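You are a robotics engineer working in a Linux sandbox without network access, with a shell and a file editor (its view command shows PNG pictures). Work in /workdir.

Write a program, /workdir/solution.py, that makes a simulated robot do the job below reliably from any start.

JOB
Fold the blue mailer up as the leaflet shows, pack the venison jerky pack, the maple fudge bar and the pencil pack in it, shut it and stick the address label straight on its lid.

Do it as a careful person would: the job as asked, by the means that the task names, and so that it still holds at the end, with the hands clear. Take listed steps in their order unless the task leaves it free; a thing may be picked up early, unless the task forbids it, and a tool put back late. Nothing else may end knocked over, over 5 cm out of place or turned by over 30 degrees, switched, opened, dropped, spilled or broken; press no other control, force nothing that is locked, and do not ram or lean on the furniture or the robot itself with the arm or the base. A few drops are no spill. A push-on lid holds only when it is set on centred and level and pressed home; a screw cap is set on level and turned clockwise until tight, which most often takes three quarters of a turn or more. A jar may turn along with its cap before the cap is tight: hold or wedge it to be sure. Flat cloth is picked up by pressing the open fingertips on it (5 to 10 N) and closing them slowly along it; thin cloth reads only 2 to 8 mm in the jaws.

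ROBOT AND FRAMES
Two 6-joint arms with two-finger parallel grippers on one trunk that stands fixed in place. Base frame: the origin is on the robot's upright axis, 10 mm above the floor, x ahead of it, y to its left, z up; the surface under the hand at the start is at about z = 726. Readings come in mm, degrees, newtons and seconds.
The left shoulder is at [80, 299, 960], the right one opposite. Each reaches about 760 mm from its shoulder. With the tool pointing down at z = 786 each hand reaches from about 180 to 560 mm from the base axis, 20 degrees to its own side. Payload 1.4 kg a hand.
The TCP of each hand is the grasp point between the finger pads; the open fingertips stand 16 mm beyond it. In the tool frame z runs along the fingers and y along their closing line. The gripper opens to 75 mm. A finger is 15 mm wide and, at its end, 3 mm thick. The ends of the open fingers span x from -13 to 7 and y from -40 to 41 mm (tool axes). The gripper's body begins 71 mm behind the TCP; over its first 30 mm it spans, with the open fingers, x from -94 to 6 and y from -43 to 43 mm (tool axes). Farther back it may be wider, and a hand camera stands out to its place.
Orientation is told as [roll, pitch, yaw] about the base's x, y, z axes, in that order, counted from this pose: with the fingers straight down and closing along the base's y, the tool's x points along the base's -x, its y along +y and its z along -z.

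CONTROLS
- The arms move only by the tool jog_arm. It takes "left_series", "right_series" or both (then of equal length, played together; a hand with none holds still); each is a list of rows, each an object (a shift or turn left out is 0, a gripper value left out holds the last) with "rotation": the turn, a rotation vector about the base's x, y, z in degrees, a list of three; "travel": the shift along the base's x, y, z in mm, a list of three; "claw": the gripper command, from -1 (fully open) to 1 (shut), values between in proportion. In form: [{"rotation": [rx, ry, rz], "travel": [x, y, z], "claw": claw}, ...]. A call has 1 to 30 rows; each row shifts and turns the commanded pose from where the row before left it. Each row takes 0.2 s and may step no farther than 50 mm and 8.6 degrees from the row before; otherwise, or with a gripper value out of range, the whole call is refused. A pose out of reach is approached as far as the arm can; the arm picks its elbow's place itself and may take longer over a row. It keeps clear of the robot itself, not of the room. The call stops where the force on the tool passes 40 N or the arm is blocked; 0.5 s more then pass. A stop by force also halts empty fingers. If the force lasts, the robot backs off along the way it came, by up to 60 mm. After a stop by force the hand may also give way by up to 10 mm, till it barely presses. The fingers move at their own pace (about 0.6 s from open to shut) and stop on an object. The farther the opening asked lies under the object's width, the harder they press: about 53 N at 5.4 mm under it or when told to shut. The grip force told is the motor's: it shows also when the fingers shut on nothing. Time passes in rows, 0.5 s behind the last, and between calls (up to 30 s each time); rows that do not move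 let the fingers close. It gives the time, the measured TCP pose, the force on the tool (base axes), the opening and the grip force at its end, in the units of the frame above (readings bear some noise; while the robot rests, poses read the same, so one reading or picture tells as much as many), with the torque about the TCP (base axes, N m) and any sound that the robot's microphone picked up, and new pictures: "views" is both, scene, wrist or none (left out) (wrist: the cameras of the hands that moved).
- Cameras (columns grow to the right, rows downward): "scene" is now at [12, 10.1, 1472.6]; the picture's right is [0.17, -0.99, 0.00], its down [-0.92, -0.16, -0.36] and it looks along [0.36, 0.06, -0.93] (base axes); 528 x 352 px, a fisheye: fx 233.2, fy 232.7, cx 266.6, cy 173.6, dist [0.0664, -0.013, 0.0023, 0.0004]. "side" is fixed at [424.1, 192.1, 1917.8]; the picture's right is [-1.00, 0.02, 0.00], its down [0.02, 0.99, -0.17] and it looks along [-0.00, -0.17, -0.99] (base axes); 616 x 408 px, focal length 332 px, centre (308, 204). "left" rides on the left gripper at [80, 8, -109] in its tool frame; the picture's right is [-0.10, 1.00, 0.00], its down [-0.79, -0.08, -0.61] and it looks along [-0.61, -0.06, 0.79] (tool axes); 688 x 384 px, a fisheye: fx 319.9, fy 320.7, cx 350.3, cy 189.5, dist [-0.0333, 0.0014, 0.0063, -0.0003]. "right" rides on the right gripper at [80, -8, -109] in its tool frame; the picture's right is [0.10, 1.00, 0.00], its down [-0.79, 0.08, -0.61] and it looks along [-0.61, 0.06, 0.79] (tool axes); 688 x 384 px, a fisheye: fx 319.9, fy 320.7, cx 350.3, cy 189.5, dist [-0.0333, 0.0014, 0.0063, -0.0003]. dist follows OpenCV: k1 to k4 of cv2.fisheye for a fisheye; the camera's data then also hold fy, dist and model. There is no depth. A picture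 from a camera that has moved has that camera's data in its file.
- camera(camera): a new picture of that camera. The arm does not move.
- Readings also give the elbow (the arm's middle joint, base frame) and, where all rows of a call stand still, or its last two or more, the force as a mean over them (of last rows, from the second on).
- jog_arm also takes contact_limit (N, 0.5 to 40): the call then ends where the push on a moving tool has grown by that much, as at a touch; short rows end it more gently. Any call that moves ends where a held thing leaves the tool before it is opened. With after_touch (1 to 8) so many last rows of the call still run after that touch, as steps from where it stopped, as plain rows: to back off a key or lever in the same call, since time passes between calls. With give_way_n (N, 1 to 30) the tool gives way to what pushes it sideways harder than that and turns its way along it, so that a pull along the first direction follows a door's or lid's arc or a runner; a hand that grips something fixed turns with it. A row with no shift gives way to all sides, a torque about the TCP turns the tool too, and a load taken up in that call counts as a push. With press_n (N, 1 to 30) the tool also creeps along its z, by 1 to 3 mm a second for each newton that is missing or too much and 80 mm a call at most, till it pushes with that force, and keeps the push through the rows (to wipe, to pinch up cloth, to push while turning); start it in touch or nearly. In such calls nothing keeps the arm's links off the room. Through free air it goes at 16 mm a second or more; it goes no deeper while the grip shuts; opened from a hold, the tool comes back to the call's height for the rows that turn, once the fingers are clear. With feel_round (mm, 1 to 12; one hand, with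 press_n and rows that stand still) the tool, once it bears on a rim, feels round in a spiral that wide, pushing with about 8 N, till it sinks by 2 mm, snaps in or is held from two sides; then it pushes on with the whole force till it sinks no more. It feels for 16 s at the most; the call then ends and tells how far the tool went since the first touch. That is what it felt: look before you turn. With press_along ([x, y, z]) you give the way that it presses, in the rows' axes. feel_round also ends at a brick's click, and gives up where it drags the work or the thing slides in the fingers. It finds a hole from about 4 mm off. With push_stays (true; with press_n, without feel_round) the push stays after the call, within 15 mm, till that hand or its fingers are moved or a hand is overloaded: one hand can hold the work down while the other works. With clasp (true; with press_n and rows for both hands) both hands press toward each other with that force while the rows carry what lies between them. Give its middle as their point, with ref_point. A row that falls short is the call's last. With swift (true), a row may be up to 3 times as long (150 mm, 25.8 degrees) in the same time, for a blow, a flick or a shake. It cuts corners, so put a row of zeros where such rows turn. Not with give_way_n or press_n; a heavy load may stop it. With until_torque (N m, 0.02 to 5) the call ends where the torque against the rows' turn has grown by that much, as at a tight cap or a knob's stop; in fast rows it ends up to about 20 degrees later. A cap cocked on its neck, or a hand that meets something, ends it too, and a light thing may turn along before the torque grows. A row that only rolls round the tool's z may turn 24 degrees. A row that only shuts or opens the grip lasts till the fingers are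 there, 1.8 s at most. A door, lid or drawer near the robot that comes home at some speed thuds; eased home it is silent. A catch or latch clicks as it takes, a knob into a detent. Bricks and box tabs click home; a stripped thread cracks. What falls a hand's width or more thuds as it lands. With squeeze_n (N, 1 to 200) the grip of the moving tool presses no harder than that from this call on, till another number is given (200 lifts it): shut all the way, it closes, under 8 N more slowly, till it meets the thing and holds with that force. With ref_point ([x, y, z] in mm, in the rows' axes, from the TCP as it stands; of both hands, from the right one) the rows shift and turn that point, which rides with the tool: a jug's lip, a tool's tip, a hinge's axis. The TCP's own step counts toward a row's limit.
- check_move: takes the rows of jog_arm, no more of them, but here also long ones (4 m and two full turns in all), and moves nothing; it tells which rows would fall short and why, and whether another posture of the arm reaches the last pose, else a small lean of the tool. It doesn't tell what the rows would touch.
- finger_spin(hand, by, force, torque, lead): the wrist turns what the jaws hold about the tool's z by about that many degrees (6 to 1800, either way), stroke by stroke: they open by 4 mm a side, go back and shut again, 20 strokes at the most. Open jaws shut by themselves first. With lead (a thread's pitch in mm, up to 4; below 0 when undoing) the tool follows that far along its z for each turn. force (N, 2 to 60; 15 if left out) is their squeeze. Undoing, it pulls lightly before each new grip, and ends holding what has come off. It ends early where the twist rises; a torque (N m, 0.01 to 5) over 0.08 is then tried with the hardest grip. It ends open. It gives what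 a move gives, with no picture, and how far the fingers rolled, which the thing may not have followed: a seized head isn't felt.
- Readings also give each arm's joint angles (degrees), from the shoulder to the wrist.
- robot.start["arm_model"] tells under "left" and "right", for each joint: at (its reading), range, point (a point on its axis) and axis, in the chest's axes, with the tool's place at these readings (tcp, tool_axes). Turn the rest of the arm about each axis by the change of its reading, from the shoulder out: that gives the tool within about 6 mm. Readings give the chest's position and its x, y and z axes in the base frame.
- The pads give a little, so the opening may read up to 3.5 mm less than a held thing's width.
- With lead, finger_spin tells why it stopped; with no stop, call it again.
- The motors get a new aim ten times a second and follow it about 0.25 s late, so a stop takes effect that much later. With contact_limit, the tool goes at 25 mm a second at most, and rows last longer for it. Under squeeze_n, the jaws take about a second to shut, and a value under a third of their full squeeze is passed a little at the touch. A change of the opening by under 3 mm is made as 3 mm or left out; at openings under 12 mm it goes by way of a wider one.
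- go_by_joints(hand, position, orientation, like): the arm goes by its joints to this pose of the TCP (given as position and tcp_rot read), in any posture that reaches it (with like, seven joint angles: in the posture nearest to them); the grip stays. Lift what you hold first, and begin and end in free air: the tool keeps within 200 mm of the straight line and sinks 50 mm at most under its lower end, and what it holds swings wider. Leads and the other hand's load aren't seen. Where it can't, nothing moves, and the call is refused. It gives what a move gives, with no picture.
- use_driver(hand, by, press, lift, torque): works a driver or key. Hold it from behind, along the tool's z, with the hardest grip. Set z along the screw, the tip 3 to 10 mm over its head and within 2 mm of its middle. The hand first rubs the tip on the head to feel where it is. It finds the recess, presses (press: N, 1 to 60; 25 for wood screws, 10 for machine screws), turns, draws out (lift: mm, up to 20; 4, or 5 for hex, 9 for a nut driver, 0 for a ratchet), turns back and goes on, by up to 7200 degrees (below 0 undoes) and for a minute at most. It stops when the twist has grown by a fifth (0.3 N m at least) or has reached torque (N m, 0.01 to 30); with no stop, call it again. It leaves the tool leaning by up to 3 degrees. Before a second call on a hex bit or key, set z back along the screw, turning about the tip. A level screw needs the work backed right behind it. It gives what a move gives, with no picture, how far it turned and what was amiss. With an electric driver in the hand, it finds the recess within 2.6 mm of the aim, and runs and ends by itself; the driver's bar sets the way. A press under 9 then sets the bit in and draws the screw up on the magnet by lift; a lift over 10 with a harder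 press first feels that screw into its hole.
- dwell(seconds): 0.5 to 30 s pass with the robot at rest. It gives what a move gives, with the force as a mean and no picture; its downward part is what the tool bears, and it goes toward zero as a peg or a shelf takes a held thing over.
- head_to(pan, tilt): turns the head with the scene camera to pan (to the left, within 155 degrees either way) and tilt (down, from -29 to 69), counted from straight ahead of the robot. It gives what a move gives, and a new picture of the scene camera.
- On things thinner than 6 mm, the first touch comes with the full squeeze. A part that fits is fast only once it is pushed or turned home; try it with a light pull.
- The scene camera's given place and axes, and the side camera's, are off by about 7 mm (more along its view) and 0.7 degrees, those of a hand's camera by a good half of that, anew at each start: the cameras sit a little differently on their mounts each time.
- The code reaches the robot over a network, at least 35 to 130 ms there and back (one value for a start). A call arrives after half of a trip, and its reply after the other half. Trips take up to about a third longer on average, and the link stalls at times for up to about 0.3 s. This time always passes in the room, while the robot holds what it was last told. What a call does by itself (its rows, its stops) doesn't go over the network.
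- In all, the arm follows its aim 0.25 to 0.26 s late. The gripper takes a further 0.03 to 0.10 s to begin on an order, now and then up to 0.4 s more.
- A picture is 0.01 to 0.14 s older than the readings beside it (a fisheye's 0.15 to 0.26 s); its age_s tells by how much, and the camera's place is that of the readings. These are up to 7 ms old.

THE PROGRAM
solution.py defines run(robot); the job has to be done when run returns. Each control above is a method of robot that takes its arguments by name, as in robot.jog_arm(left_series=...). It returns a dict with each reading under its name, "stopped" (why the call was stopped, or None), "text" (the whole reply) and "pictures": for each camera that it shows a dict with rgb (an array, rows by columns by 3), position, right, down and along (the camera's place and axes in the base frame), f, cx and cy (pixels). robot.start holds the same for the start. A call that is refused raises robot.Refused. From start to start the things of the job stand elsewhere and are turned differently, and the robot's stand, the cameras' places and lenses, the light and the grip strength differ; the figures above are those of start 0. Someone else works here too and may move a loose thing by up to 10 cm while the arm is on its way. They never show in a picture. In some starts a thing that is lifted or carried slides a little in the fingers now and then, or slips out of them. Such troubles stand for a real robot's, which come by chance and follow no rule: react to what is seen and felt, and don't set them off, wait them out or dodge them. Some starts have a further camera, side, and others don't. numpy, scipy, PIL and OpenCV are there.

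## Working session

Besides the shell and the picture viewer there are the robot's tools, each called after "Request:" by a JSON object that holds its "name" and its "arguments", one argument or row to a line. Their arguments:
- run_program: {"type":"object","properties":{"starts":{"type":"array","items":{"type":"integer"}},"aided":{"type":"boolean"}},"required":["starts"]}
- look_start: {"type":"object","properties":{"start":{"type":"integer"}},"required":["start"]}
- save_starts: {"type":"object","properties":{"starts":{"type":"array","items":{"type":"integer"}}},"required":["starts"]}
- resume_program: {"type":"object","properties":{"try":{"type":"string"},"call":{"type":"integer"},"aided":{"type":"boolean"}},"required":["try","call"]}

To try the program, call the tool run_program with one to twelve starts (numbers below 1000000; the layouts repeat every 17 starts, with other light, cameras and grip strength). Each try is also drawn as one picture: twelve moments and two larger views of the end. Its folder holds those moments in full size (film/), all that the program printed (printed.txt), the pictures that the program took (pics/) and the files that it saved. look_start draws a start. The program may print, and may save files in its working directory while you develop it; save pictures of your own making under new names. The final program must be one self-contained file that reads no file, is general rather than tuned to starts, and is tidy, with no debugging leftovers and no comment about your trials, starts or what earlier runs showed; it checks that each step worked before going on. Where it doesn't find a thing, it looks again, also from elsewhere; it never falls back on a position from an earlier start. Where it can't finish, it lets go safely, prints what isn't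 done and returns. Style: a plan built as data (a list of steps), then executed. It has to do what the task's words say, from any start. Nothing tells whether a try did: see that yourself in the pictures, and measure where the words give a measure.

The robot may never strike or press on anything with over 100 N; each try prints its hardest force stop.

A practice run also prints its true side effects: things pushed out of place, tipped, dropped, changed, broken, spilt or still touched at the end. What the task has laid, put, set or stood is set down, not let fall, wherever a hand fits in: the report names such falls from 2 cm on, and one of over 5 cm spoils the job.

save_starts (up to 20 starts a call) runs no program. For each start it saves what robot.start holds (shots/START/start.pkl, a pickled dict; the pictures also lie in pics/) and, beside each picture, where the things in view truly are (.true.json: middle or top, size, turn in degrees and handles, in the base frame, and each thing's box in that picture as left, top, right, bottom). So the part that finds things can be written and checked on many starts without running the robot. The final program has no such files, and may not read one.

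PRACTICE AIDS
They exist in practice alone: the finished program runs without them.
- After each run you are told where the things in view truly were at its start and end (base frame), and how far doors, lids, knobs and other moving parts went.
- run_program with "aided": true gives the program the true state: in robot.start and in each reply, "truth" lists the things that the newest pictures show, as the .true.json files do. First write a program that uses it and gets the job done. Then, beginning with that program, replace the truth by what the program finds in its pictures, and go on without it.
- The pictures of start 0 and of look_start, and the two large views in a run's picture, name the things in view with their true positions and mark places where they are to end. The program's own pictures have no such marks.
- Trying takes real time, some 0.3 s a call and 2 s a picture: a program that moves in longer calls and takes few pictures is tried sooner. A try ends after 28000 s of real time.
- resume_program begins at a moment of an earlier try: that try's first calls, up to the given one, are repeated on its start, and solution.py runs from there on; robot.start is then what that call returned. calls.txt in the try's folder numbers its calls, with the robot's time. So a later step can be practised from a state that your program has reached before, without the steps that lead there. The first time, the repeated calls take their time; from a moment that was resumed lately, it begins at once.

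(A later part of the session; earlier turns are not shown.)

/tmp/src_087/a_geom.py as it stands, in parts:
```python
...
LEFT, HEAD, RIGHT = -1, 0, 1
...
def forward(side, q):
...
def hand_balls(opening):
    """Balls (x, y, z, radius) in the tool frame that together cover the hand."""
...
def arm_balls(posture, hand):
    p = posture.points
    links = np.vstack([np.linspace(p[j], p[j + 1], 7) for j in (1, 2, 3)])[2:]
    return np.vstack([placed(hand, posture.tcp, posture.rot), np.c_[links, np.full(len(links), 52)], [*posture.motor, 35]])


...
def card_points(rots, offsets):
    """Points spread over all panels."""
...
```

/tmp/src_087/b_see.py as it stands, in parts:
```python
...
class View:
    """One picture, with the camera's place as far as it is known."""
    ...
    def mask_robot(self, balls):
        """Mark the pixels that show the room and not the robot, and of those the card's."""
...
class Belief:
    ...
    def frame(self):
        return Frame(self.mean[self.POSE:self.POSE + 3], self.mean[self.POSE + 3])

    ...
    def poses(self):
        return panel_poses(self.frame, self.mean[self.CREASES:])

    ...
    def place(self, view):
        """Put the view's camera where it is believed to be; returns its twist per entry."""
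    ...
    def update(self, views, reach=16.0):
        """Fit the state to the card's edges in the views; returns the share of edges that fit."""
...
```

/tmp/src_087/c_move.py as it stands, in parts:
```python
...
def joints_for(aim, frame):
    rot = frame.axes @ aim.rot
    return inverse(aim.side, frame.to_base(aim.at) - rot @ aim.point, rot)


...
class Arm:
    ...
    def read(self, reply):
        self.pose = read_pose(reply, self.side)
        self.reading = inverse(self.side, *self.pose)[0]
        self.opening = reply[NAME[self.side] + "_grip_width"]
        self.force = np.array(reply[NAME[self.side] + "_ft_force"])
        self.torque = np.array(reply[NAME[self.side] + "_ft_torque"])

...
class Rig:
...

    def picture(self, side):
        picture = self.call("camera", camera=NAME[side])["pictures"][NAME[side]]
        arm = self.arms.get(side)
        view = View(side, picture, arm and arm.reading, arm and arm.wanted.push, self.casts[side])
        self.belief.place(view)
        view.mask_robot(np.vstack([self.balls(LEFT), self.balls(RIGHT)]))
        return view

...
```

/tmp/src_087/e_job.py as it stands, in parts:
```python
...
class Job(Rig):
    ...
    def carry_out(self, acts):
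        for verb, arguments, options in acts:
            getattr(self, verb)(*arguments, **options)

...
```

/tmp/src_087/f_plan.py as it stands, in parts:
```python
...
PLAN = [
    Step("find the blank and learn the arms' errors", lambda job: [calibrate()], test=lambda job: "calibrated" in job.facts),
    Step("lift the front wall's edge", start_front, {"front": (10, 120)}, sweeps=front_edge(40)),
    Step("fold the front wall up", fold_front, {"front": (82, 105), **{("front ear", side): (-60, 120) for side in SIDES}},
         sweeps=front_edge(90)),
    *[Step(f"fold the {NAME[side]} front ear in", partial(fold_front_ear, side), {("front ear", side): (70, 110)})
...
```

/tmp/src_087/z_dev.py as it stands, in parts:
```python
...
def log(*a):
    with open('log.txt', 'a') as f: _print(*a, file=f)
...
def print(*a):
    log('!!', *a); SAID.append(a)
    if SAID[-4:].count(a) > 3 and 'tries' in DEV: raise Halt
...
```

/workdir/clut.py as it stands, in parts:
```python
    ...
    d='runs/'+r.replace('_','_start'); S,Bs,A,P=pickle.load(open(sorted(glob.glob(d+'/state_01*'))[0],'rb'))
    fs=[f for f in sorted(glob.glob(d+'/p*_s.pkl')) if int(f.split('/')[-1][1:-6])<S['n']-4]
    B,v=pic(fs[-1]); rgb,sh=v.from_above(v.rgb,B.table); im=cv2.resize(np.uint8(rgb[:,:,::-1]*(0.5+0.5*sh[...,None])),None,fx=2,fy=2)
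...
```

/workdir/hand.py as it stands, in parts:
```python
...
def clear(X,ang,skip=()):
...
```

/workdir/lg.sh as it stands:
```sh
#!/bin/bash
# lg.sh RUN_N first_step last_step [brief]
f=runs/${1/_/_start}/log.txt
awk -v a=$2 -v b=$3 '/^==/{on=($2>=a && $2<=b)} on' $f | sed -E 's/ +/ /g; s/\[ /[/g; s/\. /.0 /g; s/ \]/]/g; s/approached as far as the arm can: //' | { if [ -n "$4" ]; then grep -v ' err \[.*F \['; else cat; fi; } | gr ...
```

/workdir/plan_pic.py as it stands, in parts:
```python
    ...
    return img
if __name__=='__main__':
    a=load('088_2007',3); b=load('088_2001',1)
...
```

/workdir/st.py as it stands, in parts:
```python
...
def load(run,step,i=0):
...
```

```bash
cd /workdir && cat > tl.py <<'EOF'
from st import *
import inspect,sys
def headview(r):
    j=load(r,1); d='runs/'+r.replace('_','_start')
    f=[f for f in sorted(glob.glob(d+'/p*_s.pkl')) if pickle.load(open(f,'rb'))['step']==0][-2]; p=pickle.load(open(f,'rb'))
    v=View(p['side'],p['picture'],p['reading'],p['push'],p['cast']); j.belief.place(v) if hasattr(j.belief,'place') else None
    return j,v,p
if __name__=='__main__':
    print(open('src/c_move.py').read().split('def picture')[1].split('    def ')[0])
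EOF
python3 tl.py; cat clut.py | head -30; grep -n "^MAP\|^def grown" -A3 src/*.py | cut -c1-200
```

```text
(self, side):
        picture = self.call("camera", camera=NAME[side])["pictures"][NAME[side]]
        arm = self.arms.get(side)
        view = View(side, picture, arm and arm.reading, arm and arm.wanted.push, self.casts[side])
        self.belief.place(view)
        view.mask_robot(np.vstack([self.balls(LEFT), self.balls(RIGHT)]))
        return view


"""clut.py RUN_N...: clutter map over the last calibration overview"""
from t0 import *
ims=[]
for r in sys.argv[2:]:
    d='runs/'+r.replace('_','_start'); S,Bs,A,P=pickle.load(open(sorted(glob.glob(d+'/state_01*'))[0],'rb'))
    fs=[f for f in sorted(glob.glob(d+'/p*_s.pkl')) if int(f.split('/')[-1][1:-6])<S['n']-4]
    B,v=pic(fs[-1]); rgb,sh=v.from_above(v.rgb,B.table); im=cv2.resize(np.uint8(rgb[:,:,::-1]*(0.5+0.5*sh[...,None])),None,fx=2,fy=2)
    px=lambda p:(int((p[1]+720)/2),int((p[0]-100)/2))
    for p in S['clutter']: cv2.circle(im,px(p),1,(0,0,255) if p[2]<B.table+30 else (255,0,255),-1)
    cv2.polylines(im,[np.int32([px(p) for p in S['table'].reshape(-1,2)])],True,(0,255,0)); im=im[::-1,::-1].copy(); cv2.putText(im,r,(4,24),0,.8,(0,255,255),2); ims.append(im)
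mont(ims,2 if len(ims)<5 else 3,float(sys.argv[1]))
src/b_see.py:4:MAP_PITCH = 4.0
src/b_see.py:5:MAP = np.dstack(np.meshgrid(np.arange(100, 900, MAP_PITCH), np.arange(-720, 720, MAP_PITCH), 0, indexing="ij"))
src/b_see.py-6-
src/b_see.py-7-
src/b_see.py:8:def grown(mask, pixels):
src/b_see.py-9-    """The mask grown by so many pixels, or shrunk where that is negative."""
src/b_see.py-10-    kernel = cv2.getStructuringElement(cv2.MORPH_ELLIPSE, (2 * abs(pixels) + 1,) * 2)
src/b_see.py-11-    return (cv2.dilate if pixels > 0 else cv2.erode)(np.uint8(mask), kernel) > 0
```

```bash
cd /workdir && cat > tl.py <<'EOF'
from st import *
import sys
def toview(j,p):
    v=View(p['side'],p['picture'],p['reading'],p['push'],p['cast']); j.belief.place(v); v.mask_robot(p['balls']); return v
def headview(r):
    j=load(r,1); d='runs/'+r.replace('_','_start')
    fs=[f for f in sorted(glob.glob(d+'/p*_s.pkl')) if int(f.split('/')[-1][1:-6])<j.n-4]
    p=pickle.load(open(fs[-1],'rb')); return j,toview(j,p),p
def inner(fn,*a):
    L={}
    def tr(fr,ev,arg):
        if fr.f_code is fn.__code__ and ev=='return': L.update(fr.f_locals)
    sys.setprofile(tr)
    try: fn(*a)
    finally: sys.setprofile(None)
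    return L
if __name__=='__main__':
    rows=[]
    for r in sys.argv[1:]:
        j,v,p=headview(r); L=inner(table_layout,v,j.belief)
        m=np.zeros(L['rgb'].shape,np.uint8); m[L['top']]=60; m[L['things']]=(0,200,0); m[L['printed']]=(0,0,255); m[L['feeder']]=(255,0,0)
        h=np.dstack([np.uint8(np.minimum(L['heights']*5,255))]*3)
        rows.append(np.hstack([x[::-1,::-1] for x in (np.uint8(L['rgb'][...,::-1]),m,h)]))
    cv2.imwrite('v/a.png',cv2.resize(np.vstack(rows),None,fx=1.4,fy=1.4))
EOF
python3 tl.py 088_2001 088_2007 082_55 084_1012 088_2000
```

```text
(no output)
```

View /workdir/v/a.png

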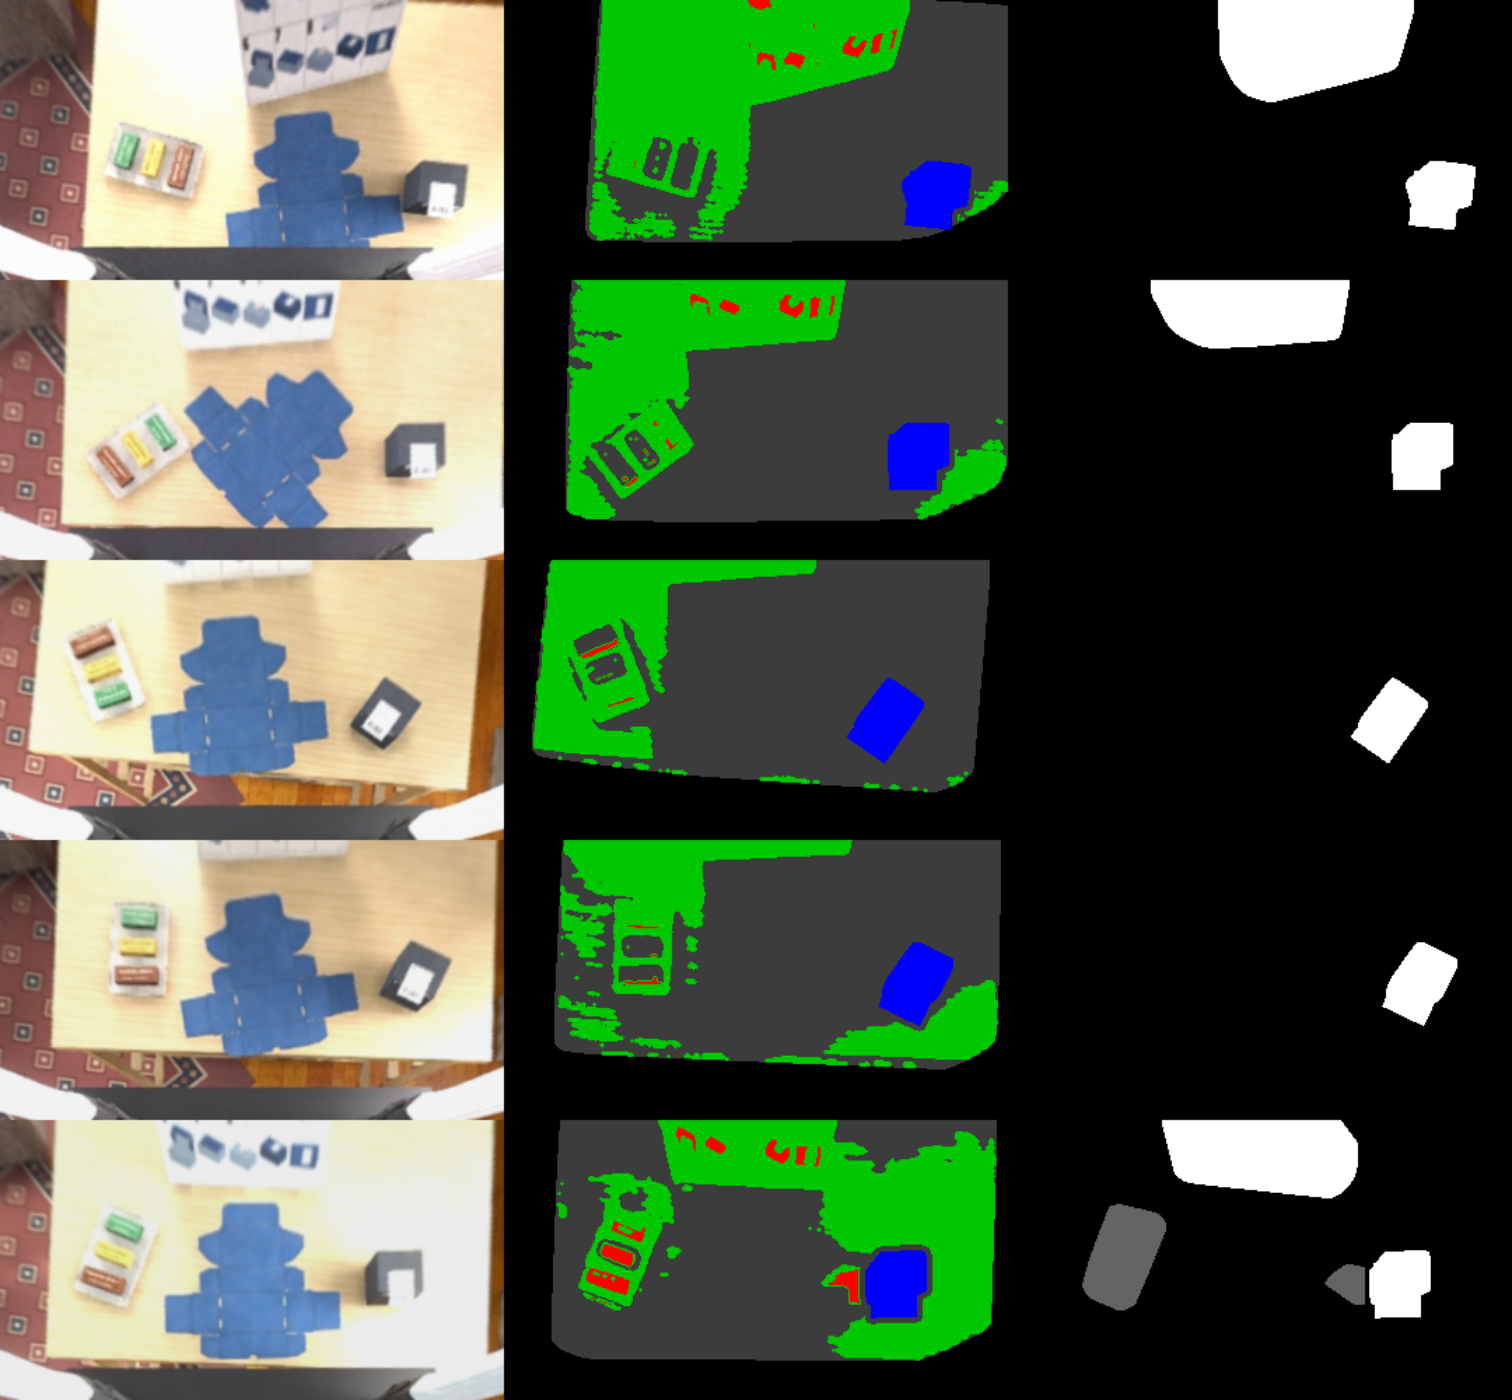

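```bash
cd /workdir && ./lg.sh 088_2000 15 16 b | sed -n 24,50p | cut -c1-150; sed -n 1,32p src/c_move.py; sed -n '/    def balls/,$p' src/c_move.py | sed -n '/def clearance_test/,$p'
```

```text
 391 inspect 0.70 [386.0 32.8 725.3 -108.5] err [-3.0 -0.2 -1.7 0.5] lfe 75/90 lbe 84/90 rbe 111/90 riw 90/87 fit 0.14
== 16 lead the lid's wings into the box call 391 t757
 392 penc[511, 168, 921] y72 t11
!! settle left 392 [-13.3 3.9 0.5]
 393 penc[508, 168, 917] y72 t11
 396 peek [386.2 32.2 725.3 -108.5] err [-2.8 -0.8 -1.7 0.5] lfe 80/90 lbe 84/90 rbe 113/90 riw 90/87 fit 0.58
 397 penc[494, 154, 894] y72 t20 mapl[408, 61, 754] y70 t0 veni[405, 53, 738] y70 t0 blue[387, 27, 728] y-110 t0
 398 mapl[408, 60, 754] y71 t0 veni[405, 52, 738] y71 t0 blue[387, 27, 728] y-109 t0
!! lead the lid's wings into the box: the left hand does not hold the lid's wing
 402 penc[441, 225, 749] y-51 t86 mapl[408, 60, 754] y70 t0 heard thud
 403 penc[442, 226, 749] y-51 t90 mapl[408, 60, 754] y71 t0
 408 inspect 0.88 [383.4 27.7 725.3 -109.0] err [-3.6 0.7 -1.7 0.0] lfe 84/90 lbe 84/90 rbe 112/90 riw 90/87 fit 0.17
== 16 lead the lid's wings into the box call 408 t779
 drag to [418.0 -5.0 725.3] -91 bow [0.0 0.0 0.]
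 412 peek [383.7 27.5 725.3 -109.0] err [-3.3 0.5 -1.7 -0.0] lfe 86/90 lbe 84/90 rbe 112/90 riw 90/87 fit 0.79
 414 mapl[408, 59, 754] y71 t0 veni[405, 51, 738] y71 t0 blue[387, 26, 728] y-109 t0
 416 mapl[430, 33, 754] y89 t0 veni[430, 25, 738] y90 t0 blue[421, -5, 728] y-90 t0 rwt=90
 422 inspect 0.92 [418.8 -5.4 725.3 -90.4] err [-2.2 -0.4 -1.7 -0.4] lfe 86/90 lbe 84/90 rbe 114/90 fit 0.89
 spare 27 lying 81
 426 peek [417.6 -7.0 725.3 -90.4] err [-3.4 -2.0 -1.7 -0.4] lfe 84/90 lbe 84/90 rbe 114/90 fit 0.88
 428 veni[429, 25, 738] y90 t0
 430 mapl[430, 29, 754] y90 t0 veni[430, 21, 738] y90 t0 blue[421, -9, 729] y-90 t0 llw=91 rlw=92 tf=-4
 431 veni[429, 21, 738] y90 t0
 432 mapl[432, 29, 755] y90 t1 veni[432, 21, 739] y90 t1 blue[424, -9, 730] y-90 t1
 433 mapl[432, 30, 755] y90 t1 veni[431, 21, 739] y91 t1 l=44 rlw=88
 434 mapl[431, 30, 754] y90 t0 veni[431, 22, 738] y90 t0 blue[423, -8, 729] y-90 t0
 435 veni[430, 22, 738] y90 t0 blue[423, -8, 728] y-90 t0 tf=1 llw=88


# ---------------------------------------------------------------- motion

UP = np.array([0, 0, 1.0])
NO_PUSH = np.zeros(3)
NO_BALLS = np.zeros((0, 4))
OPEN = 75

# Where a point of the tool is to go, and how hard it is to push there.  What is left out stays.
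Aim = namedtuple("Aim", "side at rot jaws point push pace rows", defaults=(None, None, None, None, None, 30, 1))
Row = namedtuple("Row", "reading push jaws point")


def down(force):
    return np.array([0, 0, -force])


def backed(aim, distance, **more):
    """The aim, drawn back along the fingers."""
    return aim._replace(at=aim.at - distance * aim.rot[:, 2], **more)


def raised(aim, height, **more):
    return aim._replace(at=aim.at + height * UP, **more)


def joints_for(aim, frame):
    rot = frame.axes @ aim.rot
    return inverse(aim.side, frame.to_base(aim.at) - rot @ aim.point, rot)


    def clearance_test(self, side, opening, load=NO_BALLS):
        """A function that tells how far the arm stays from everything at given joint angles."""
        card, others = cKDTree(card_points(*self.belief.poses())), self.balls(-side)
        hand = np.vstack([hand_balls(round(opening)), load])

        def clearance(joints):
            balls = arm_balls(forward(side, joints), hand)
            centres = balls[:, :3]
            distances = (card.query(centres, distance_upper_bound=120)[0], self.clutter.distance(centres),
                         centres[:, 2] - self.belief.table)
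            return min((distances - balls[:, 3]).min(), gap(balls, others) - 10, self.belief.leeway(side, joints, hand)[1])

        return clearance

    def route(self, side, goal, clearance, room):
        """Joint angles, row by row, of a short way that keeps `room` from everything."""
        limits = JOINT_RANGE.T + [[6], [-6]]
        corners = straight = np.linspace(self.belief.from_reading(side, self.arms[side].wanted.reading, NO_PUSH), goal, 4)
        at_start, at_goal = clearance(corners[0]), clearance(goal)
        best = None
        for attempt in range(400):
            trial = corners.copy()
            if attempt:
                which = (slice(1, 2), slice(2, 3), slice(1, 3))[attempt % 3]
                inward = (straight - corners)[which] * self.random.uniform(0, 0.5, 6) * (attempt % 2)
                jitter = self.random.normal(0, 2 + 16 * self.random.random() ** 2, 6)
                trial[which] = np.clip(trial[which] + inward + jitter, *limits)
            way = np.vstack([joint_steps(side, a, b) for a, b in zip(trial, trial[1:])])
            gone = np.cumsum(norm(np.diff(way, axis=0, prepend=trial[:1]) * [1, 1, 1, 0.5, 0.5, 0.4]))
            needed = np.minimum(room, np.minimum(at_start + gone, at_goal + gone[-1] - gone) - 4)
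            lack = np.maximum(needed - [clearance(joints) for joints in way], 0)
            cost = np.sum(lack + lack ** 2 / 2) + gone[-1]
            if best is None or cost < best[0]:
                best, corners = (cost, way, lack.max()), trial
            if best[2] < 3 + attempt / 40 and not 0 < attempt < 60:
                return best[1]
        raise Trouble("there is no free way for the arm")

    def travel(self, *aims, frame=None, room=25, load=NO_BALLS):
        """Take hands through free air to their aims, one after the other.  One that is in the other's way goes first."""
        trips = []
        for aim in aims:
            _, (place, rot, _), row = self.resolve(aim, self.arms[aim.side].wanted, frame or self.belief.frame)
            goal, margin = inverse(aim.side, place - rot @ row.point, rot)
            if margin < -6:
                raise Trouble("a pose is out of reach")
            between_arms = gap(arm_balls(forward(aim.side, goal), hand_balls(round(row.jaws))), self.balls(-aim.side))
            trips.append((max(0, 35 - between_arms), aim.side, row, goal))
        for _, side, row, goal in sorted(trips, key=lambda trip: trip[0]):
            arm = self.arms[side]
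            way = self.route(side, goal, self.clearance_test(side, max(row.jaws, arm.opening), load), room)
            readings = [self.belief.to_reading(side, joints, NO_PUSH) for joints in [*way, goal, goal]]
            self.play({side: row._replace(reading=reading, push=NO_PUSH)} for reading in readings)
            if arm.adrift or norm(arm.lag) > 7:
                self.settle(side)


def joint_steps(side, start, end):
    """Joint angles after start, up to end, about a brisk row apart."""
    poses = [forward(side, joints) for joints in np.linspace(start, end, 4)]
    rows = max(max(norm(b.tcp - a.tcp) / 40, norm(cv2.Rodrigues(b.rot @ a.rot.T)[0].T)[0] / (7.5 * RAD))
               for a, b in zip(poses, poses[1:]))
    return np.linspace(start, end, int(3 * rows) + 2)[1:]
```

```bash
cd /workdir && cat > /tmp/q1.py <<'EOF'
from st import *
def cardgap(j,aim,frame):
    q,m=joints_for(aim,frame); b=arm_balls(forward(aim.side,q),hand_balls(60)); c=cKDTree(card_points(*j.belief.poses())); d=c.query(b[:,:3])[0]-b[:,3]
    return round(d.min()), round(m)
for d in sorted(glob.glob('runs/08[348]_start*')):
    r=d[5:].replace('_start','_'); out=[]
    for s in (13,14,15):
        try: j=load(r,s)
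        except IndexError: continue
        acts=PLAN[s].acts(j); g=[cardgap(j,a,o['frame']) for v,A,o in acts if v in('move','travel') and 'frame' in o for a in A if a.at is not None]
        out.append(min(g)[0] if g else None)
    print(r,out,np.int32(j.belief.frame.origin[:2]),round(j.belief.frame.yaw),end=' | ')
EOF
PYTHONPATH=. python3 /tmp/q1.py; sed -n '/^class Belief/,$p' src/b_see.py | grep -A14 -E "def (loosen|expect|expect_at|leeway|try_update)\(" | grep -v "^--" | head -75; grep -n -A22 "^def hand_balls\|^def arm_balls\|^def body_gaps" src/a_geom.py | cut -d- -f2- | head -60
```

```text
    def expect(self, part, angle, doubt):
        self.assume(self.slot(part), angle, doubt)

    def expect_at(self, frame, doubt=8.0):
        for k, value, scale in ((0, frame.origin[0], 1), (1, frame.origin[1], 1), (3, frame.yaw, 0.4)):
            self.assume(self.POSE + k, value, doubt * scale)

    def loosen(self, place, angle):
        self.expect_at(self.frame, place)
        for part in PARTS[1:]:
            self.expect(part, self.angle(part), angle if abs(self.angle(part)) > 3 else 0.5)

    def fix_errors(self):
        for slot in [*range(self.POSE), self.POSE + 2]:
            self.assume(slot, self.mean[slot], 1e-3)

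    def errors(self, side):
        return self.mean[self.CAMERA * (side + 1):][:self.CAMERA]

    def error_terms(self, side, joints, push):
        """How much each joint is ahead of its reading per unit of each error: per joint
        an offset, a bend under load and a play, and then a shift of the whole hand."""
    def leeway(self, side, joints, hand):
        """The mm that a posture leaves to the joints' ends and to the robot's body, in truth and as the robot reads it."""
        reading = self.to_reading(side, joints, np.zeros(3))
        balls = np.vstack([placed(hand, *forward(side, angles)[:2]) for angles in (joints, reading)])
        return joint_margin(reading), body_gaps(balls).min() - 3

    def place(self, view):
        """Put the view's camera where it is believed to be; returns its twist per entry."""
        own, twists = self.errors(view.side), np.zeros((6, self.CAMERA))
        if view.side == HEAD:
            eye, axes = given_pose(view.picture)
        else:
            joints = self.from_reading(view.side, view.reading, view.push)
            arm = forward(view.side, joints)
            eye, axes = arm.tcp + arm.rot @ self.mounts[view.side][0], arm.rot @ self.mounts[view.side][1]
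    def try_update(self, views, reach, least):
        """Update, but only if at least that share of the edges then fits."""
        before = self.mean.copy(), self.cov
        fitted = self.update(views, reach) >= least
        if not fitted:
            self.mean, self.cov = before
        return fitted


def read_pose(reply, side):
    rot = Rotation.from_euler("xyz", reply[NAME[side] + "_tcp_rot"], degrees=True).as_matrix() @ TOOL_DOWN
    return np.array(reply[NAME[side] + "_position"], float), rot

183:def hand_balls(opening):
    """Balls (x, y, z, radius) in the tool frame that together cover the hand."""
    balls = [(82, 0, -125, 24), (45, 0, -125, 14), (20, 0, -125, 14), (-44, 0, -135, 44), (-44, 0, -175, 50)]
    for y in SIDES:
        for rise in (5, 18, 32, 47, 62, 77):
            half = np.interp(rise, [0, 16, 41, 86], [1, 2, 5.5, 12.5])
            balls += [(x, y * (opening / 2 + half), 16 - rise, 7 + half / 2)
                      for x in np.linspace(-1, -rise, 1 + rise // 15)]
        balls += [(x, y * reach, -90, 20) for x in (-12, -44, -76) for reach in (15, max(28, opening / 2 + 4))]
        balls += [(x, y * (opening / 2 + 17), -63, 14) for x in (-1, -39, -77)]
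    return np.array(balls)


def placed(balls, origin, axes):
    return np.c_[origin + balls[:, :3] @ axes.T, balls[:, 3]]


200:def arm_balls(posture, hand):
    p = posture.points
    links = np.vstack([np.linspace(p[j], p[j + 1], 7) for j in (1, 2, 3)])[2:]
    return np.vstack([placed(hand, posture.tcp, posture.rot), np.c_[links, np.full(len(links), 52)], [*posture.motor, 35]])


def gap(balls, others):
    return (cdist(balls[:, :3], others[:, :3]) - others[:, 3] - balls[:, 3:]).min()


210:def body_gaps(balls):
    """How far each ball stays from the robot's body."""
    centres = np.c_[balls[:, 0], abs(balls[:, 1]), balls[:, 2]]
    beyond = np.array([np.maximum(low - centres, centres - high) for low, high in (PLATE, PEDESTAL)])
    return (norm(np.maximum(beyond, 0)) + np.minimum(beyond.max(-1), 0)).min(0) - balls[:, 3]


def hold_rot(turn=0.0, front=0.0, right=0.0):
    """Tool axes in a work frame: the camera looks from the front at no turn, and
    the wrist leans to the front and to the right by the given angles."""
    return rot_x(front) @ rot_y(right) @ rot_z(turn + 90) @ TOOL_DOWN


# ---------------------------------------------------------------- the mailer

CARD = 2.4
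Panel = namedtuple("Panel", "parent pivot axis outline cut")


def mailer_panels():
    """The blank's panels.  An outline runs anticlockwise; 'c' marks its cut edges."""
    def across(*half):
        return [*half, *[(-u, v) for u, v in reversed(half)]]Traceback (most recent call last):
  File "/tmp/q1.py", line 1, in <module>
    from st import *
  File "/workdir/st.py", line 3, in <module>
    G={}; exec(compile(open('/workdir/solution.py').read(),'/workdir/solution.py','exec'),G); G['log']=print; G['print']=print; globals().update({k:v for k,v in G.items() if k[:2]!='__'})
          ~~~~^^^^^^^^^^^^^^^^^^^^^^^^^^^^^^^^^^^^^^^^^^^^^^^^^^^^^^^^^^^^^^^^^^^^^^^^^^^^^^
  File "/workdir/solution.py", line 12, in <module>
    import cv2
ModuleNotFoundError: No module named 'cv2'
```

```bash
cd /workdir && cat > py <<'EOF'
#!/bin/bash
PYTHONPATH=/workdir:$PYTHONPATH exec python3 "$@"
EOF
chmod +x py; ./py /tmp/q1.py; grep -n "^PLATE\|^PEDESTAL\|^TIP\|^CORNER\|^WRIST_LINK" src/*.py | cut -c1-220; sed -n '/^PLAN/,$p' src/f_plan.py
```

```text
083_68 [158, 152, 180] [394  -4] -92 | 083_69 [254, 175, 99] [409 -46] -100 | 083_70 [111, 48, 43] [408 -64] -101 | 083_71 [125, 158, 214] [386  17] -88 | 083_80 [81, 150, 223] [408 -87] -100 | 083_81 [222, 142, 112] [ 395 -140] -93 | 083_82 [155, 234, 313] [409 -56] -101 | 083_83 [67, 137, 130] [420  -8] -89 | 083_84 [87, 89, 139] [369  18] -92 | 083_97 [82, 149, 225] [408 -88] -100 | 084_1004 [254, 178, 100] [409 -43] -101 | 084_1005 [114, 52, 51] [405 -68] -101 | 084_1007 [137, 68] [417  55] -99 | 084_1009 [] [417  55] -99 | 084_1010 [117, 99, 76] [415 -26] -102 | 084_1011 [155, 91, 39] [408  35] -100 | 084_1012 [41, 103, 126] [402   7] -89 | 084_1013 [212, 143, 119] [406 -25] -99 | 084_1015 [83, 149, 225] [407 -89] -99 | 084_1016 [153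, 83, 83] [414 -86] -100 | 084_1018 [72, 146, 123] [417  -6] -86 | 084_1019 [81, 71, 115] [356 -11] -93 | 088_2000 [103, 53, -9] [418  93] -102 | 088_2001 [-20] [358 122] -92 | 088_2002 [201, 137, 94] [ 368 -123] -91 | 088_2003 [154, 232, 312] [408 -52] -101 | 088_2005 [99, 107, 155] [364 -47] -94 | 088_2006 [112, 122, 166] [380  23] -83 | 088_2007 [240, 165, 87] [408 -30] -101 | 088_2008 [201, 128, 78] [ 366 -125] -93 | 088_2009 [136, 164, 208] [399  22] -94 | 088_2011 [175, 254] [364 -14] -91 | 088_2012 [161, 233, 289] [397 -56] -98 | 088_2029 [155, 233, 284] [401 -49] -100 | src/a_geom.py:107:TIP = np.array([0, 0, 16.0])
src/a_geom.py:108:CORNER = np.array([6, 0, 16.0])  # of the fingertips, on the camera's side
src/a_geom.py:111:WRIST_LINK = (-44, 0, -240, 35)  # roughly, as a ball in the tool frame
src/a_geom.py:117:PLATE = np.array([[-200, -431, 795], [159, 431, 860]])  # corners of the plate that bears the arms
src/a_geom.py:118:PEDESTAL = np.array([[0, 255, 860], [118, 345, 990]])  # of the left arm
PLAN = [
    Step("find the blank and learn the arms' errors", lambda job: [calibrate()], test=lambda job: "calibrated" in job.facts),
    Step("lift the front wall's edge", start_front, {"front": (10, 120)}, sweeps=front_edge(40)),
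    Step("fold the front wall up", fold_front, {"front": (82, 105), **{("front ear", side): (-60, 120) for side in SIDES}},
         sweeps=front_edge(90)),
    *[Step(f"fold the {NAME[side]} front ear in", partial(fold_front_ear, side), {("front ear", side): (70, 110)})
      for side in (RIGHT, LEFT)],
    *[step for side in (RIGHT, LEFT) for step in (
        Step(f"lift the {NAME[side]} back ear's edge", partial(start_back_ear, side), {("back ear", side): (10, 120)}),
        Step(f"fold the {NAME[side]} back ear in", partial(fold_back_ear, side), {("back ear", side): (70, 110)}))],
    Step("fold the back wall and the left wall", fold_left_wall, {"back": UPRIGHT, ("outer", LEFT): UPRIGHT}),
    Step("click the left wall's two tabs home", partial(press_tabs, LEFT), test=has_clicked, vital=False),
    Step("fold the right wall", fold_right_wall, {("outer", RIGHT): UPRIGHT}),
    Step("click the right wall's two tabs home", partial(press_tabs, RIGHT), test=has_clicked, vital=False),
    *[Step(f"pack the {pack.name}", partial(pack_in, pack), test=partial(is_packed, pack)) for pack in PACKS],
    WINGS_IN,
    Step("crease the tuck flap", crease_tuck, {"lid": (30, 100), "tuck": (14, 140)}, rests_on=[WINGS_IN]),
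    Step("bend the tuck flap farther", curl_tuck, {"lid": (30, 100), "tuck": (33, 140)}, vital=False),
    FLAP_IN,
    Step("press the lid shut", press_lid, SHUT, rests_on=[WINGS_IN, FLAP_IN]),
    Step("stick the address label on the lid", stick_label, test=is_labelled),
    Step("leave the lid shut", press_lid, SHUT, rests_on=[WINGS_IN, FLAP_IN]),
]


def run(robot):
    for step in Job(robot).perform(PLAN):
        print("Not done:", step.name)
```

```bash
cd /workdir && ls runs/087_*/ | grep -v "^p[0-9]\|^state" | tr '\n' ' '; grep -h -i "side eff\|dropped" runs/087_*/*.txt runs/087_*/*.json 2>/dev/null | cut -c1-300 | head -3; ./lg.sh 088_2007 21 21 | head -16; cat > /tmp/q2.py <<'EOF'
from st import *
for r,s in (('088_2011',14),('088_2011',13),('088_2000',13),('088_2012',14),('088_2002',13),('088_2005',15)):
    j=load(r,s); j.grip=j.arrived=lambda *a:None
    acts=PLAN[s].acts(j); k=[i for i,a in enumerate(acts) if 'load' in a.options][0]
    j.carry_out(acts[:k]); j.arms[LEFT].opening=42; j.trace.clear(); j.carry_out(acts[k:k+1])
    print(r,s,len(j.trace),np.int32(j.trace[0][1]),np.int32(j.trace[-1][1]),*[np.int32(t[2]) for t in j.trace[::4]])
EOF
./py /tmp/q2.py; head -c 900 runs/088_start2011/text336.txt
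```

```text
calls.txt film film.png log.txt pics printed.txt solution.py == 21 stick the address label on the lid call 488 t962
 spare 13 lying 224
 490 spot addre r [-9.4 -2.4 0.4]
 491 t970 r [34.8 -73.8 39.7] err [0.4 0.8 -0.9] F [0.3 -0.3 1.1] g 40.0
 492 spot addre r [-7.9 -2.8 0.8]
 493 addr[355, -442, 810] y-90 t1
 493 t975 r [1.7 -19.3 11.4] err [1.7 -0.1 0.5] F [1.3 1.9 -1.3] g 24.0
 494 t977 r [439.2 -110.0 85.9] err [1.9 -0.2 1.0] F [-1.8 -0.2 1.3] g 0.0
 495 t978 r [439.2 -110.0 85.9] err [1.9 -0.2 1.0] F [-2.8 -0.7 0.5] g 0.0
!! stick the address label on the lid: the right hand does not hold the address label
 497 t980 r [432.7 -112.4 89.9] err [1.9 -0.1 1.0] F [-1.2 -0.3 -0.6] g 0.0
 498 t982 r [441.7 316.0 894.6] err [1.5 2.0 1.4] F [-0.5 0.2 -2.2] g 0.0
 504 inspect 0.96 [424.0 -7.9 733.2 -89.6] err [-1.0 1.1 -1.8 0.4] lwt 90/80 liw 90/99 fit 0.97
== 21 stick the address label on the lid call 504 t991
 spare 11 lying 224
 506 spot addre r [-10.7 -2.1 0.8]
088_2011 14 26 [-15  37  76  53  86 -20] [ 50  26  95  42  91 -40] [485 419 882] [516 299 952] [ 501  174 1025] [ 431   58 1064] [ 328  -25 1092] [333 -32 988] [347   3 878]
088_2011 13 16 [ -5  31  88  51  86 -12] [ 50  25  96  41  91 -40] [452 338 873] [387 239 899] [301 130 878] [341  34 878]
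088_2000 13 27 [-15  28  95  50  96  52] [ 30  19 106  39  82 -69] [429 382 860] [418 341 865] [407 306 868] [395 277 869] [386 248 869] [398 194 867] [405 123 871]
088_2012 14 18 [ -6  56  40  76  83 -49] [ 49  39  73  54  90 -49] [545 369 887] [553 254 946] [474 135 979] [399  48 971] [389 -27 884]
088_2002 13 25 [  5  51  48  67  82 -77] [ 59  46  59  56  95 -35] [579 268 901] [553 151 988] [ 488   54 1071] [ 389  -23 1123] [ 310  -80 1111] [ 343 -110  969] [ 351 -110  893]
088_2005 15 26 [ -6  15 114  45  98  57] [ 53  32  86  43  91 -43] [372 322 859] [354 276 864] [339 233 875] [331 178 897] [328 119 912] [351  35 894] [353 -33 873]
t: 650.8
left_position: [282.1, -32.0, 965.2]
left_tcp_rot: [16.7, -20.0, -119.7]
left_ft_force: [0.5, -0.8, -0.3]
left_ft_torque: [0.02, -0.05, 0.0]
left_grip_width: 21.8
left_finger_force: 0.1
left_joint angles: [57.8, 10.8, 0.0, 98.0, 46.9, 81.2, -57.0]
left_elbow: [97.1, 241.0, 1219.2]
right_position: [338.3, -346.0, 942.6]
right_tcp_rot: [2.7, -21.8, 70.5]
right_ft_force: [0.2, 0.8, -0.7]
right_ft_torque: [0.01, -0.01, 0.0]
right_grip_width: 0.0
right_finger_force: 41.5
right_joint angles: [-13.7, 3.9, 0.0, 108.0, 68.6, 68.1, -84.8]
right_elbow: [96.9, -309.2, 1223.0]
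left joints allow a turn about the tool's z of: [60.0, -180.0]
chest position: [-0.1, 0.0, 960.1]
chest axes: [[1.0, 0.0, 0.0], [0.0, 1.0, 0.0], [0.0, 0.0, 1.0]]
head pan, tilt: [0.1, 66.0]
heard: thud
stopped in row 27 (left hand): the held thing left the tool; the commanded pose is now the measured one{'left_series':
```

```bash
cd /workdir && cat > /tmp/q3.py <<'EOF'
import glob,re
for d in sorted(glob.glob('runs/0[78][0-9]_start*')):
    L=open(d+'/log.txt').read() if glob.glob(d+'/log.txt') else ''
    out=[]
    for sec in L.split('\n== ')[1:]:
        if not re.match(r'1[345] pack',sec): continue
        nm={'13':'veni','14':'mapl','15':'penc'}[sec[:2]]
        P=re.findall(nm+r'\[(-?\d+), (-?\d+), (\d+)\] y(-?\d+) t(\d+)',sec)
        P=[tuple(map(int,p)) for p in P]
        hi=[i for i,p in enumerate(P) if p[2]>820]
        if len(hi)>=2 and len(P)>hi[1]+2: out.append('%d/%d/t%d'%(P[hi[1]][2]-P[hi[0]][2],P[hi[1]+1][2]-P[-1][2],P[hi[1]][4]))
    if out: print(d[5:].replace('_start','_'),*out,end=' | ')
EOF
python3 /tmp/q3.py; echo; grep -l "left the tool" runs/*/log.txt | tr '\n' ' '
```

```text
071_5 11/5/t12 12/5/t12 16/4/t13 | 072_7 12/5/t12 14/6/t12 222/90/t40 | 074_3 29/121/t11 272/106/t36 194/90/t36 | 075_10 602/119/t86 93/104/t29 11/89/t5 | 075_11 20/122/t10 296/106/t55 145/80/t20 | 075_9 214/119/t59 13/2/t7 495/89/t65 | 076_15 10/5/t12 10/2/t7 14/1/t2 | 076_6 11/5/t12 6/4/t12 12/4/t12 | 078_17 11/5/t12 12/5/t12 9/3/t12 | 078_19 13/2/t5 12/4/t12 10/89/t12 | 078_25 10/5/t13 12/5/t12 15/6/t12 | 078_30 10/6/t7 13/4/t12 16/6/t12 | 078_31 9/5/t12 13/4/t12 14/5/t13 | 078_33 9/5/t12 15/4/t12 14/6/t12 | 080_34 12/5/t12 14/107/t12 165/92/t35 | 080_35 10/5/t13 12/4/t13 12/4/t12 | 080_37 9/123/t12 11/4/t12 309/90/t45 | 080_38 18/9/t2 14/5/t11 | 080_39 10/5/t13 10/4/t12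 73/91/t19 | 080_40 14/5/t12 10/4/t12 13/3/t12 | 080_50 12/6/t12 14/5/t12 12/3/t12 | 082_55 20/3/t2 14/4/t12 | 082_56 12/5/t13 9/4/t13 10/4/t13 | 082_57 11/4/t12 17/4/t12 15/5/t7 | 082_58 12/5/t12 12/4/t12 13/4/t12 | 082_59 11/6/t13 12/5/t13 13/5/t12 | 082_60 8/4/t13 5/2/t7 429/84/t54 | 082_61 12/5/t12 4/103/t11 13/4/t12 | 082_62 9/5/t12 37/107/t14 12/4/t12 | 082_63 13/6/t12 13/5/t12 15/5/t12 | 082_67 13/5/t12 16/5/t12 16/5/t13 | 083_68 14/5/t12 27/106/t12 12/3/t13 | 083_69 13/6/t13 13/6/t13 11/4/t12 | 083_70 13/4/t2 11/4/t12 11/4/t12 | 083_71 12/5/t12 140/106/t34 29/92/t13 | 083_80 12/8/t12 14/5/t12 11/5/t12 | 083_81 15/2/t7 34/105/t11 166/89/t23 | 083_82 14/5/t12 11/6/t12 14/6/t13 | 083_83 10/5/t11 12/2/t6 17/5/t2 | 083_84 13/5/t12 17/4/t12 10/92/t12 | 083_97 13/6/t12 13/4/t12 13/4/t12 | 084_1004 10/6/t13 13/5/t12 16/5/t13 | 084_1005 13/2/t4 14/4/t2 10/4/t12 | 084_1007 15/2/t1 11/4/t11 | 084_1010 13/5/t12 13/4/t12 14/4/t12 | 084_1011 12/5/t12 13/5/t12 14/4/t12 | 084_1012 4/2/t12 176/100/t28 13/5/t18 | 084_1013 8/5/t11 12/106/t10 8/91/t11 | 084_1015 12/5/t12 14/5/t12 11/4/t12 | 084_1016 15/3/t7 12/4/t12 13/6/t12 | 084_1018 8/4/t12 41/96/t10 13/89/t1 | 084_1019 10/4/t12 14/4/t12 15/5/t12 | 087_1013 28/122/t14 13/4/t169 | 088_2000 13/5/t12 12/5/t12 12/4/t12 | 088_2002 12/7/t7 11/5/t12 12/4/t12 | 088_2003 11/5/t12 9/4/t12 14/3/t12 | 088_2005 10/5/t12 14/6/t12 14/7/t12 | 088_2006 13/5/t12 15/5/t12 12/5/t12 | 088_2007 12/7/t13 14/6/t13 9/3/t12 | 088_2008 11/114/t7 10/4/t12 11/3/t12 | 088_2009 21/123/t11 13/106/t10 463/86/t73 | 088_2011 11/4/t13 | 088_2012 10/5/t12 15/6/t11 14/4/t2 | 088_2029 11/4/t12 10/3/t12 16/2/t2 | 
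runs/029_start11/log.txt runs/034_start11/log.txt runs/035_start11/log.txt runs/038_start11/log.txt runs/073_start3/log.txt runs/088_start2009/log.txt runs/088_start2011/log.txt 
```

```bash
cd /workdir && grep "left the tool" runs/088_start2009/log.txt | cut -c1-200; sed -n '/^def at_wall/,/^def fold_left_wall/p' src/f_plan.py; ./lg.sh 088_2007 9 9 | tail -22 | cut -c1-130;  ./lg.sh 088_2008 11 11 | tail -16 | cut -c1-130
```

```text
      279 blue[394, 17, 741] y-95 t1 rbe=87 liw=68 lwt=91 ['stopped in row 11 (left hand): the held thing left the tool; the commanded pose is now the measured one']
def at_wall(side, u, z, lean=None, jaws=None, **more):
    """A hand in the middle of a side wall, its wrist leaning outward."""
    return Aim(side, np.array([side * u, -4, z]), None if lean is None else rot_y(side * lean) @ hold_rot(0, 30), jaws, **more)


def has_clicked(job):
    return job.clicks >= 2


def seat_tabs(side):
    """Squeeze the inner wall's foot over its slots, ease the grip, and press on the wall's top with the palm."""
    def seating(lean, force):
        return [go(at_wall(side, 91, 16, 0, 18, point=TIP, pace=10), pause(side, 0.2), at_wall(side, 95, 14, 0, 0),
                   pause(side, 0.6), at_wall(side, 96, 14, lean, rows=3), pause(side, 0.6)),
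                go(at_wall(side, 98, 9, rows=2), Aim(side, point=PALM, push=down(force)), pause(side, 1.6),
                   Aim(side, push=down(4)), squeeze_n=5),
                go(Aim(side, jaws=15), Aim(side, push=down(force)), pause(side, 0.8), Aim(side, push=NO_PUSH), squeeze_n=200)]

    return until(has_clicked, seating(-4, 22), seating(-6, 27), seating(-2, 30), seating(-5, 30))


def leave_wall(side):
    return go(Aim(side, point=TIP, push=NO_PUSH, rows=3), Aim(side, jaws=30), at_wall(side, 95, 110, 0))


def roll_wall(side, meanwhile=()):
    """With a finger under the flap: raise the outer wall, bend the rest over the ears, and press the tabs home."""
    outer, inner = swing([98, 0, 1.5], [1, 0, 0]), swing([98, 0, 74.5], UP, [-1, 0, 0])

    def straddle(inside, outside=None, spread=1.0, **more):
        across = spread * np.array([65, -37.5]) if outside is None else np.subtract(outside, inside)
        jaws = min(norm(across), OPEN)
        return at_wall(side, *(inside + unit(across) * jaws / 2), np.arctan2(-across[1], across[0]) / RAD, jaws, **more)

    return [go(*[at_wall(side, *outer(angle, 130)[::2], pace=12) for angle in sweep(20, 50, 10)],
               *[at_wall(side, *outer(angle, 128)[::2], 30, pace=15) for angle in sweep(60, 97, 10)]),
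            expect({("outer", side): 90}), listen(),
            go(at_wall(side, *inner(30, 52)[::2], pace=3), pause(side, 1.6)),
            go(*[straddle(inner(30, 50)[::2], spread=share, rows=2) for share in sweep(0.16, 1, 0.17)],
               straddle(inner(45, 52)[::2], pace=3), pause(side, 1.6)),
            go(*[straddle(inner(angle, 52)[::2], pace=5) for angle in (60, 75)]), *meanwhile,
            expect({("ridge", side): 90, ("inner", side): 90, ("front ear", side): 90, ("back ear", side): 90}),
            go(straddle((44, 72), (104, 42), pace=5), straddle((47, 50), (99, 34), pace=6),
               straddle((58, 28), (99, 24), pace=6), straddle((68, 15), (100, 15), pace=6), pause(side, 0.4)),
            seat_tabs(side), leave_wall(side)]


def flap_is_raised(job):
    return job.belief.angle(("outer", LEFT)) > 3.5


def fold_left_wall(job):
 256 blue[369, -36, 736] y-99 t0 liw=114 lwt=66
 256 t501 l [-90.2 -3.4 15.5] err [5.8 0.6 1.5] F [-6.2 -3.9 4.9] g 8.6
 257 liw=112 lwt=68
 257 t505 l [-89.7 -49.2 81.7] err [3.5 2.0 3.1] F [-1.8 -5.7 14.4] g 9.8
 258 liw=108
 258 t509 l [-89.1 -49.3 81.9] err [4.0 1.9 3.3] F [-0.5 -2.9 6.7] g 14.6
 arms 11
 259 blue[370, -37, 737] y-99 t0 liw=112
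 259 t512 l [-89.0 -5.5 15.3] err [7.0 -1.5 1.3] F [-11.4 -5.9 11.5] g 9.2
 arms 13
 260 blue[370, -38, 736] y-99 t0 liw=108 lwt=72
 260 t516 l [-86.4 -49.3 81.1] err [4.3 1.9 2.8] F [-1.7 -6.7 14.0] g 11.2
 arms 14
 261 liw=97 lwt=83 heard click, click
 261 t520 l [-86.8 -49.5 80.9] err [3.9 1.7 2.5] F [0.6 -0.1 1.5] g 15.2
 arms 14
 262 blue[370, -37, 736] y-99 t0
 262 t523 l [-94.6 -5.5 108.7] err [0.4 -1.5 -1.3] F [2.1 2.4 -2.0] g 30.4
 263 blue[370, -36, 736] y-99 t0 rbe=87
 263 t525 r [95.6 11.4 103.0] err [0.6 2.0 1.8] F [0.9 0.7 -1.9] g 14.0
 264 bw=91 fw=88
 269 inspect 0.94 [368.6 -34.1 733.2 -99.0] err [-1.4 1.9 -1.8 0.0] lwt 90/83 liw 90/97 fit 0.96
 308 t625 r [80.2 -1.6 72.0] err [-0.1 2.4 2.8] F [1.9 1.7 2.7] g 75.0
 309 riw=60 rwt=99
 309 t628 r [79.7 0.4 18.8] err [-4.3 4.4 3.8] F [-0.5 -0.8 3.2] g 32.3
 310 riw=107 rwt=74
 310 t631 r [88.9 0.1 18.5] err [-7.1 4.1 4.5] F [1.6 -3.8 11.9] g 8.8
 311 blue[368, -125, 728] y-93 t1 riw=99 rwt=81 ['stopped in row 5 (right hand): the force on the tool passed its limit at 43 N (t
 311 t633 r [88.3 -48.0 82.7] err [0.0 0.0 0.] F [0.2 0.6 0.8] g 9.5
!! fold the right wall: stopped in row 5 (right hand): the force on the tool passed its limit at 43 N (the readings are from after
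 312 blue[368, -125, 728] y-93 t0
 312 t634 l [-98.7 -7.7 31.6] err [-2.3 -2.7 -1.5] F [-3.5 -1.2 2.2] g 22.8
 313 t636 l [26.6 363.4 822.1] err [-2.8 -2.4 -3.2] F [0.7 0.1 -1.0] g 22.8
 314 blue[368, -125, 727] y-93 t0
 314 t638 r [90.9 -0.8 13.8] err [-0.0 -1.8 -0.3] F [1.2 -0.2 -1.7] g 23.0
 315 t640 r [219.3 360.6 809.0] err [0.3 -3.0 1.4] F [0.4 -0.4 -3.0] g 23.0
 316 t642 r [219.4 357.3 879.9] err [0.1 -3.3 0.9] F [-0.2 1.1 -2.8] g 23.0
 322 inspect 0.94 [366.7 -126.1 723.7 -93.1] err [-1.3 -1.1 -2.3 -0.1] rwt 90/81 riw 90/98 fit 0.95
```

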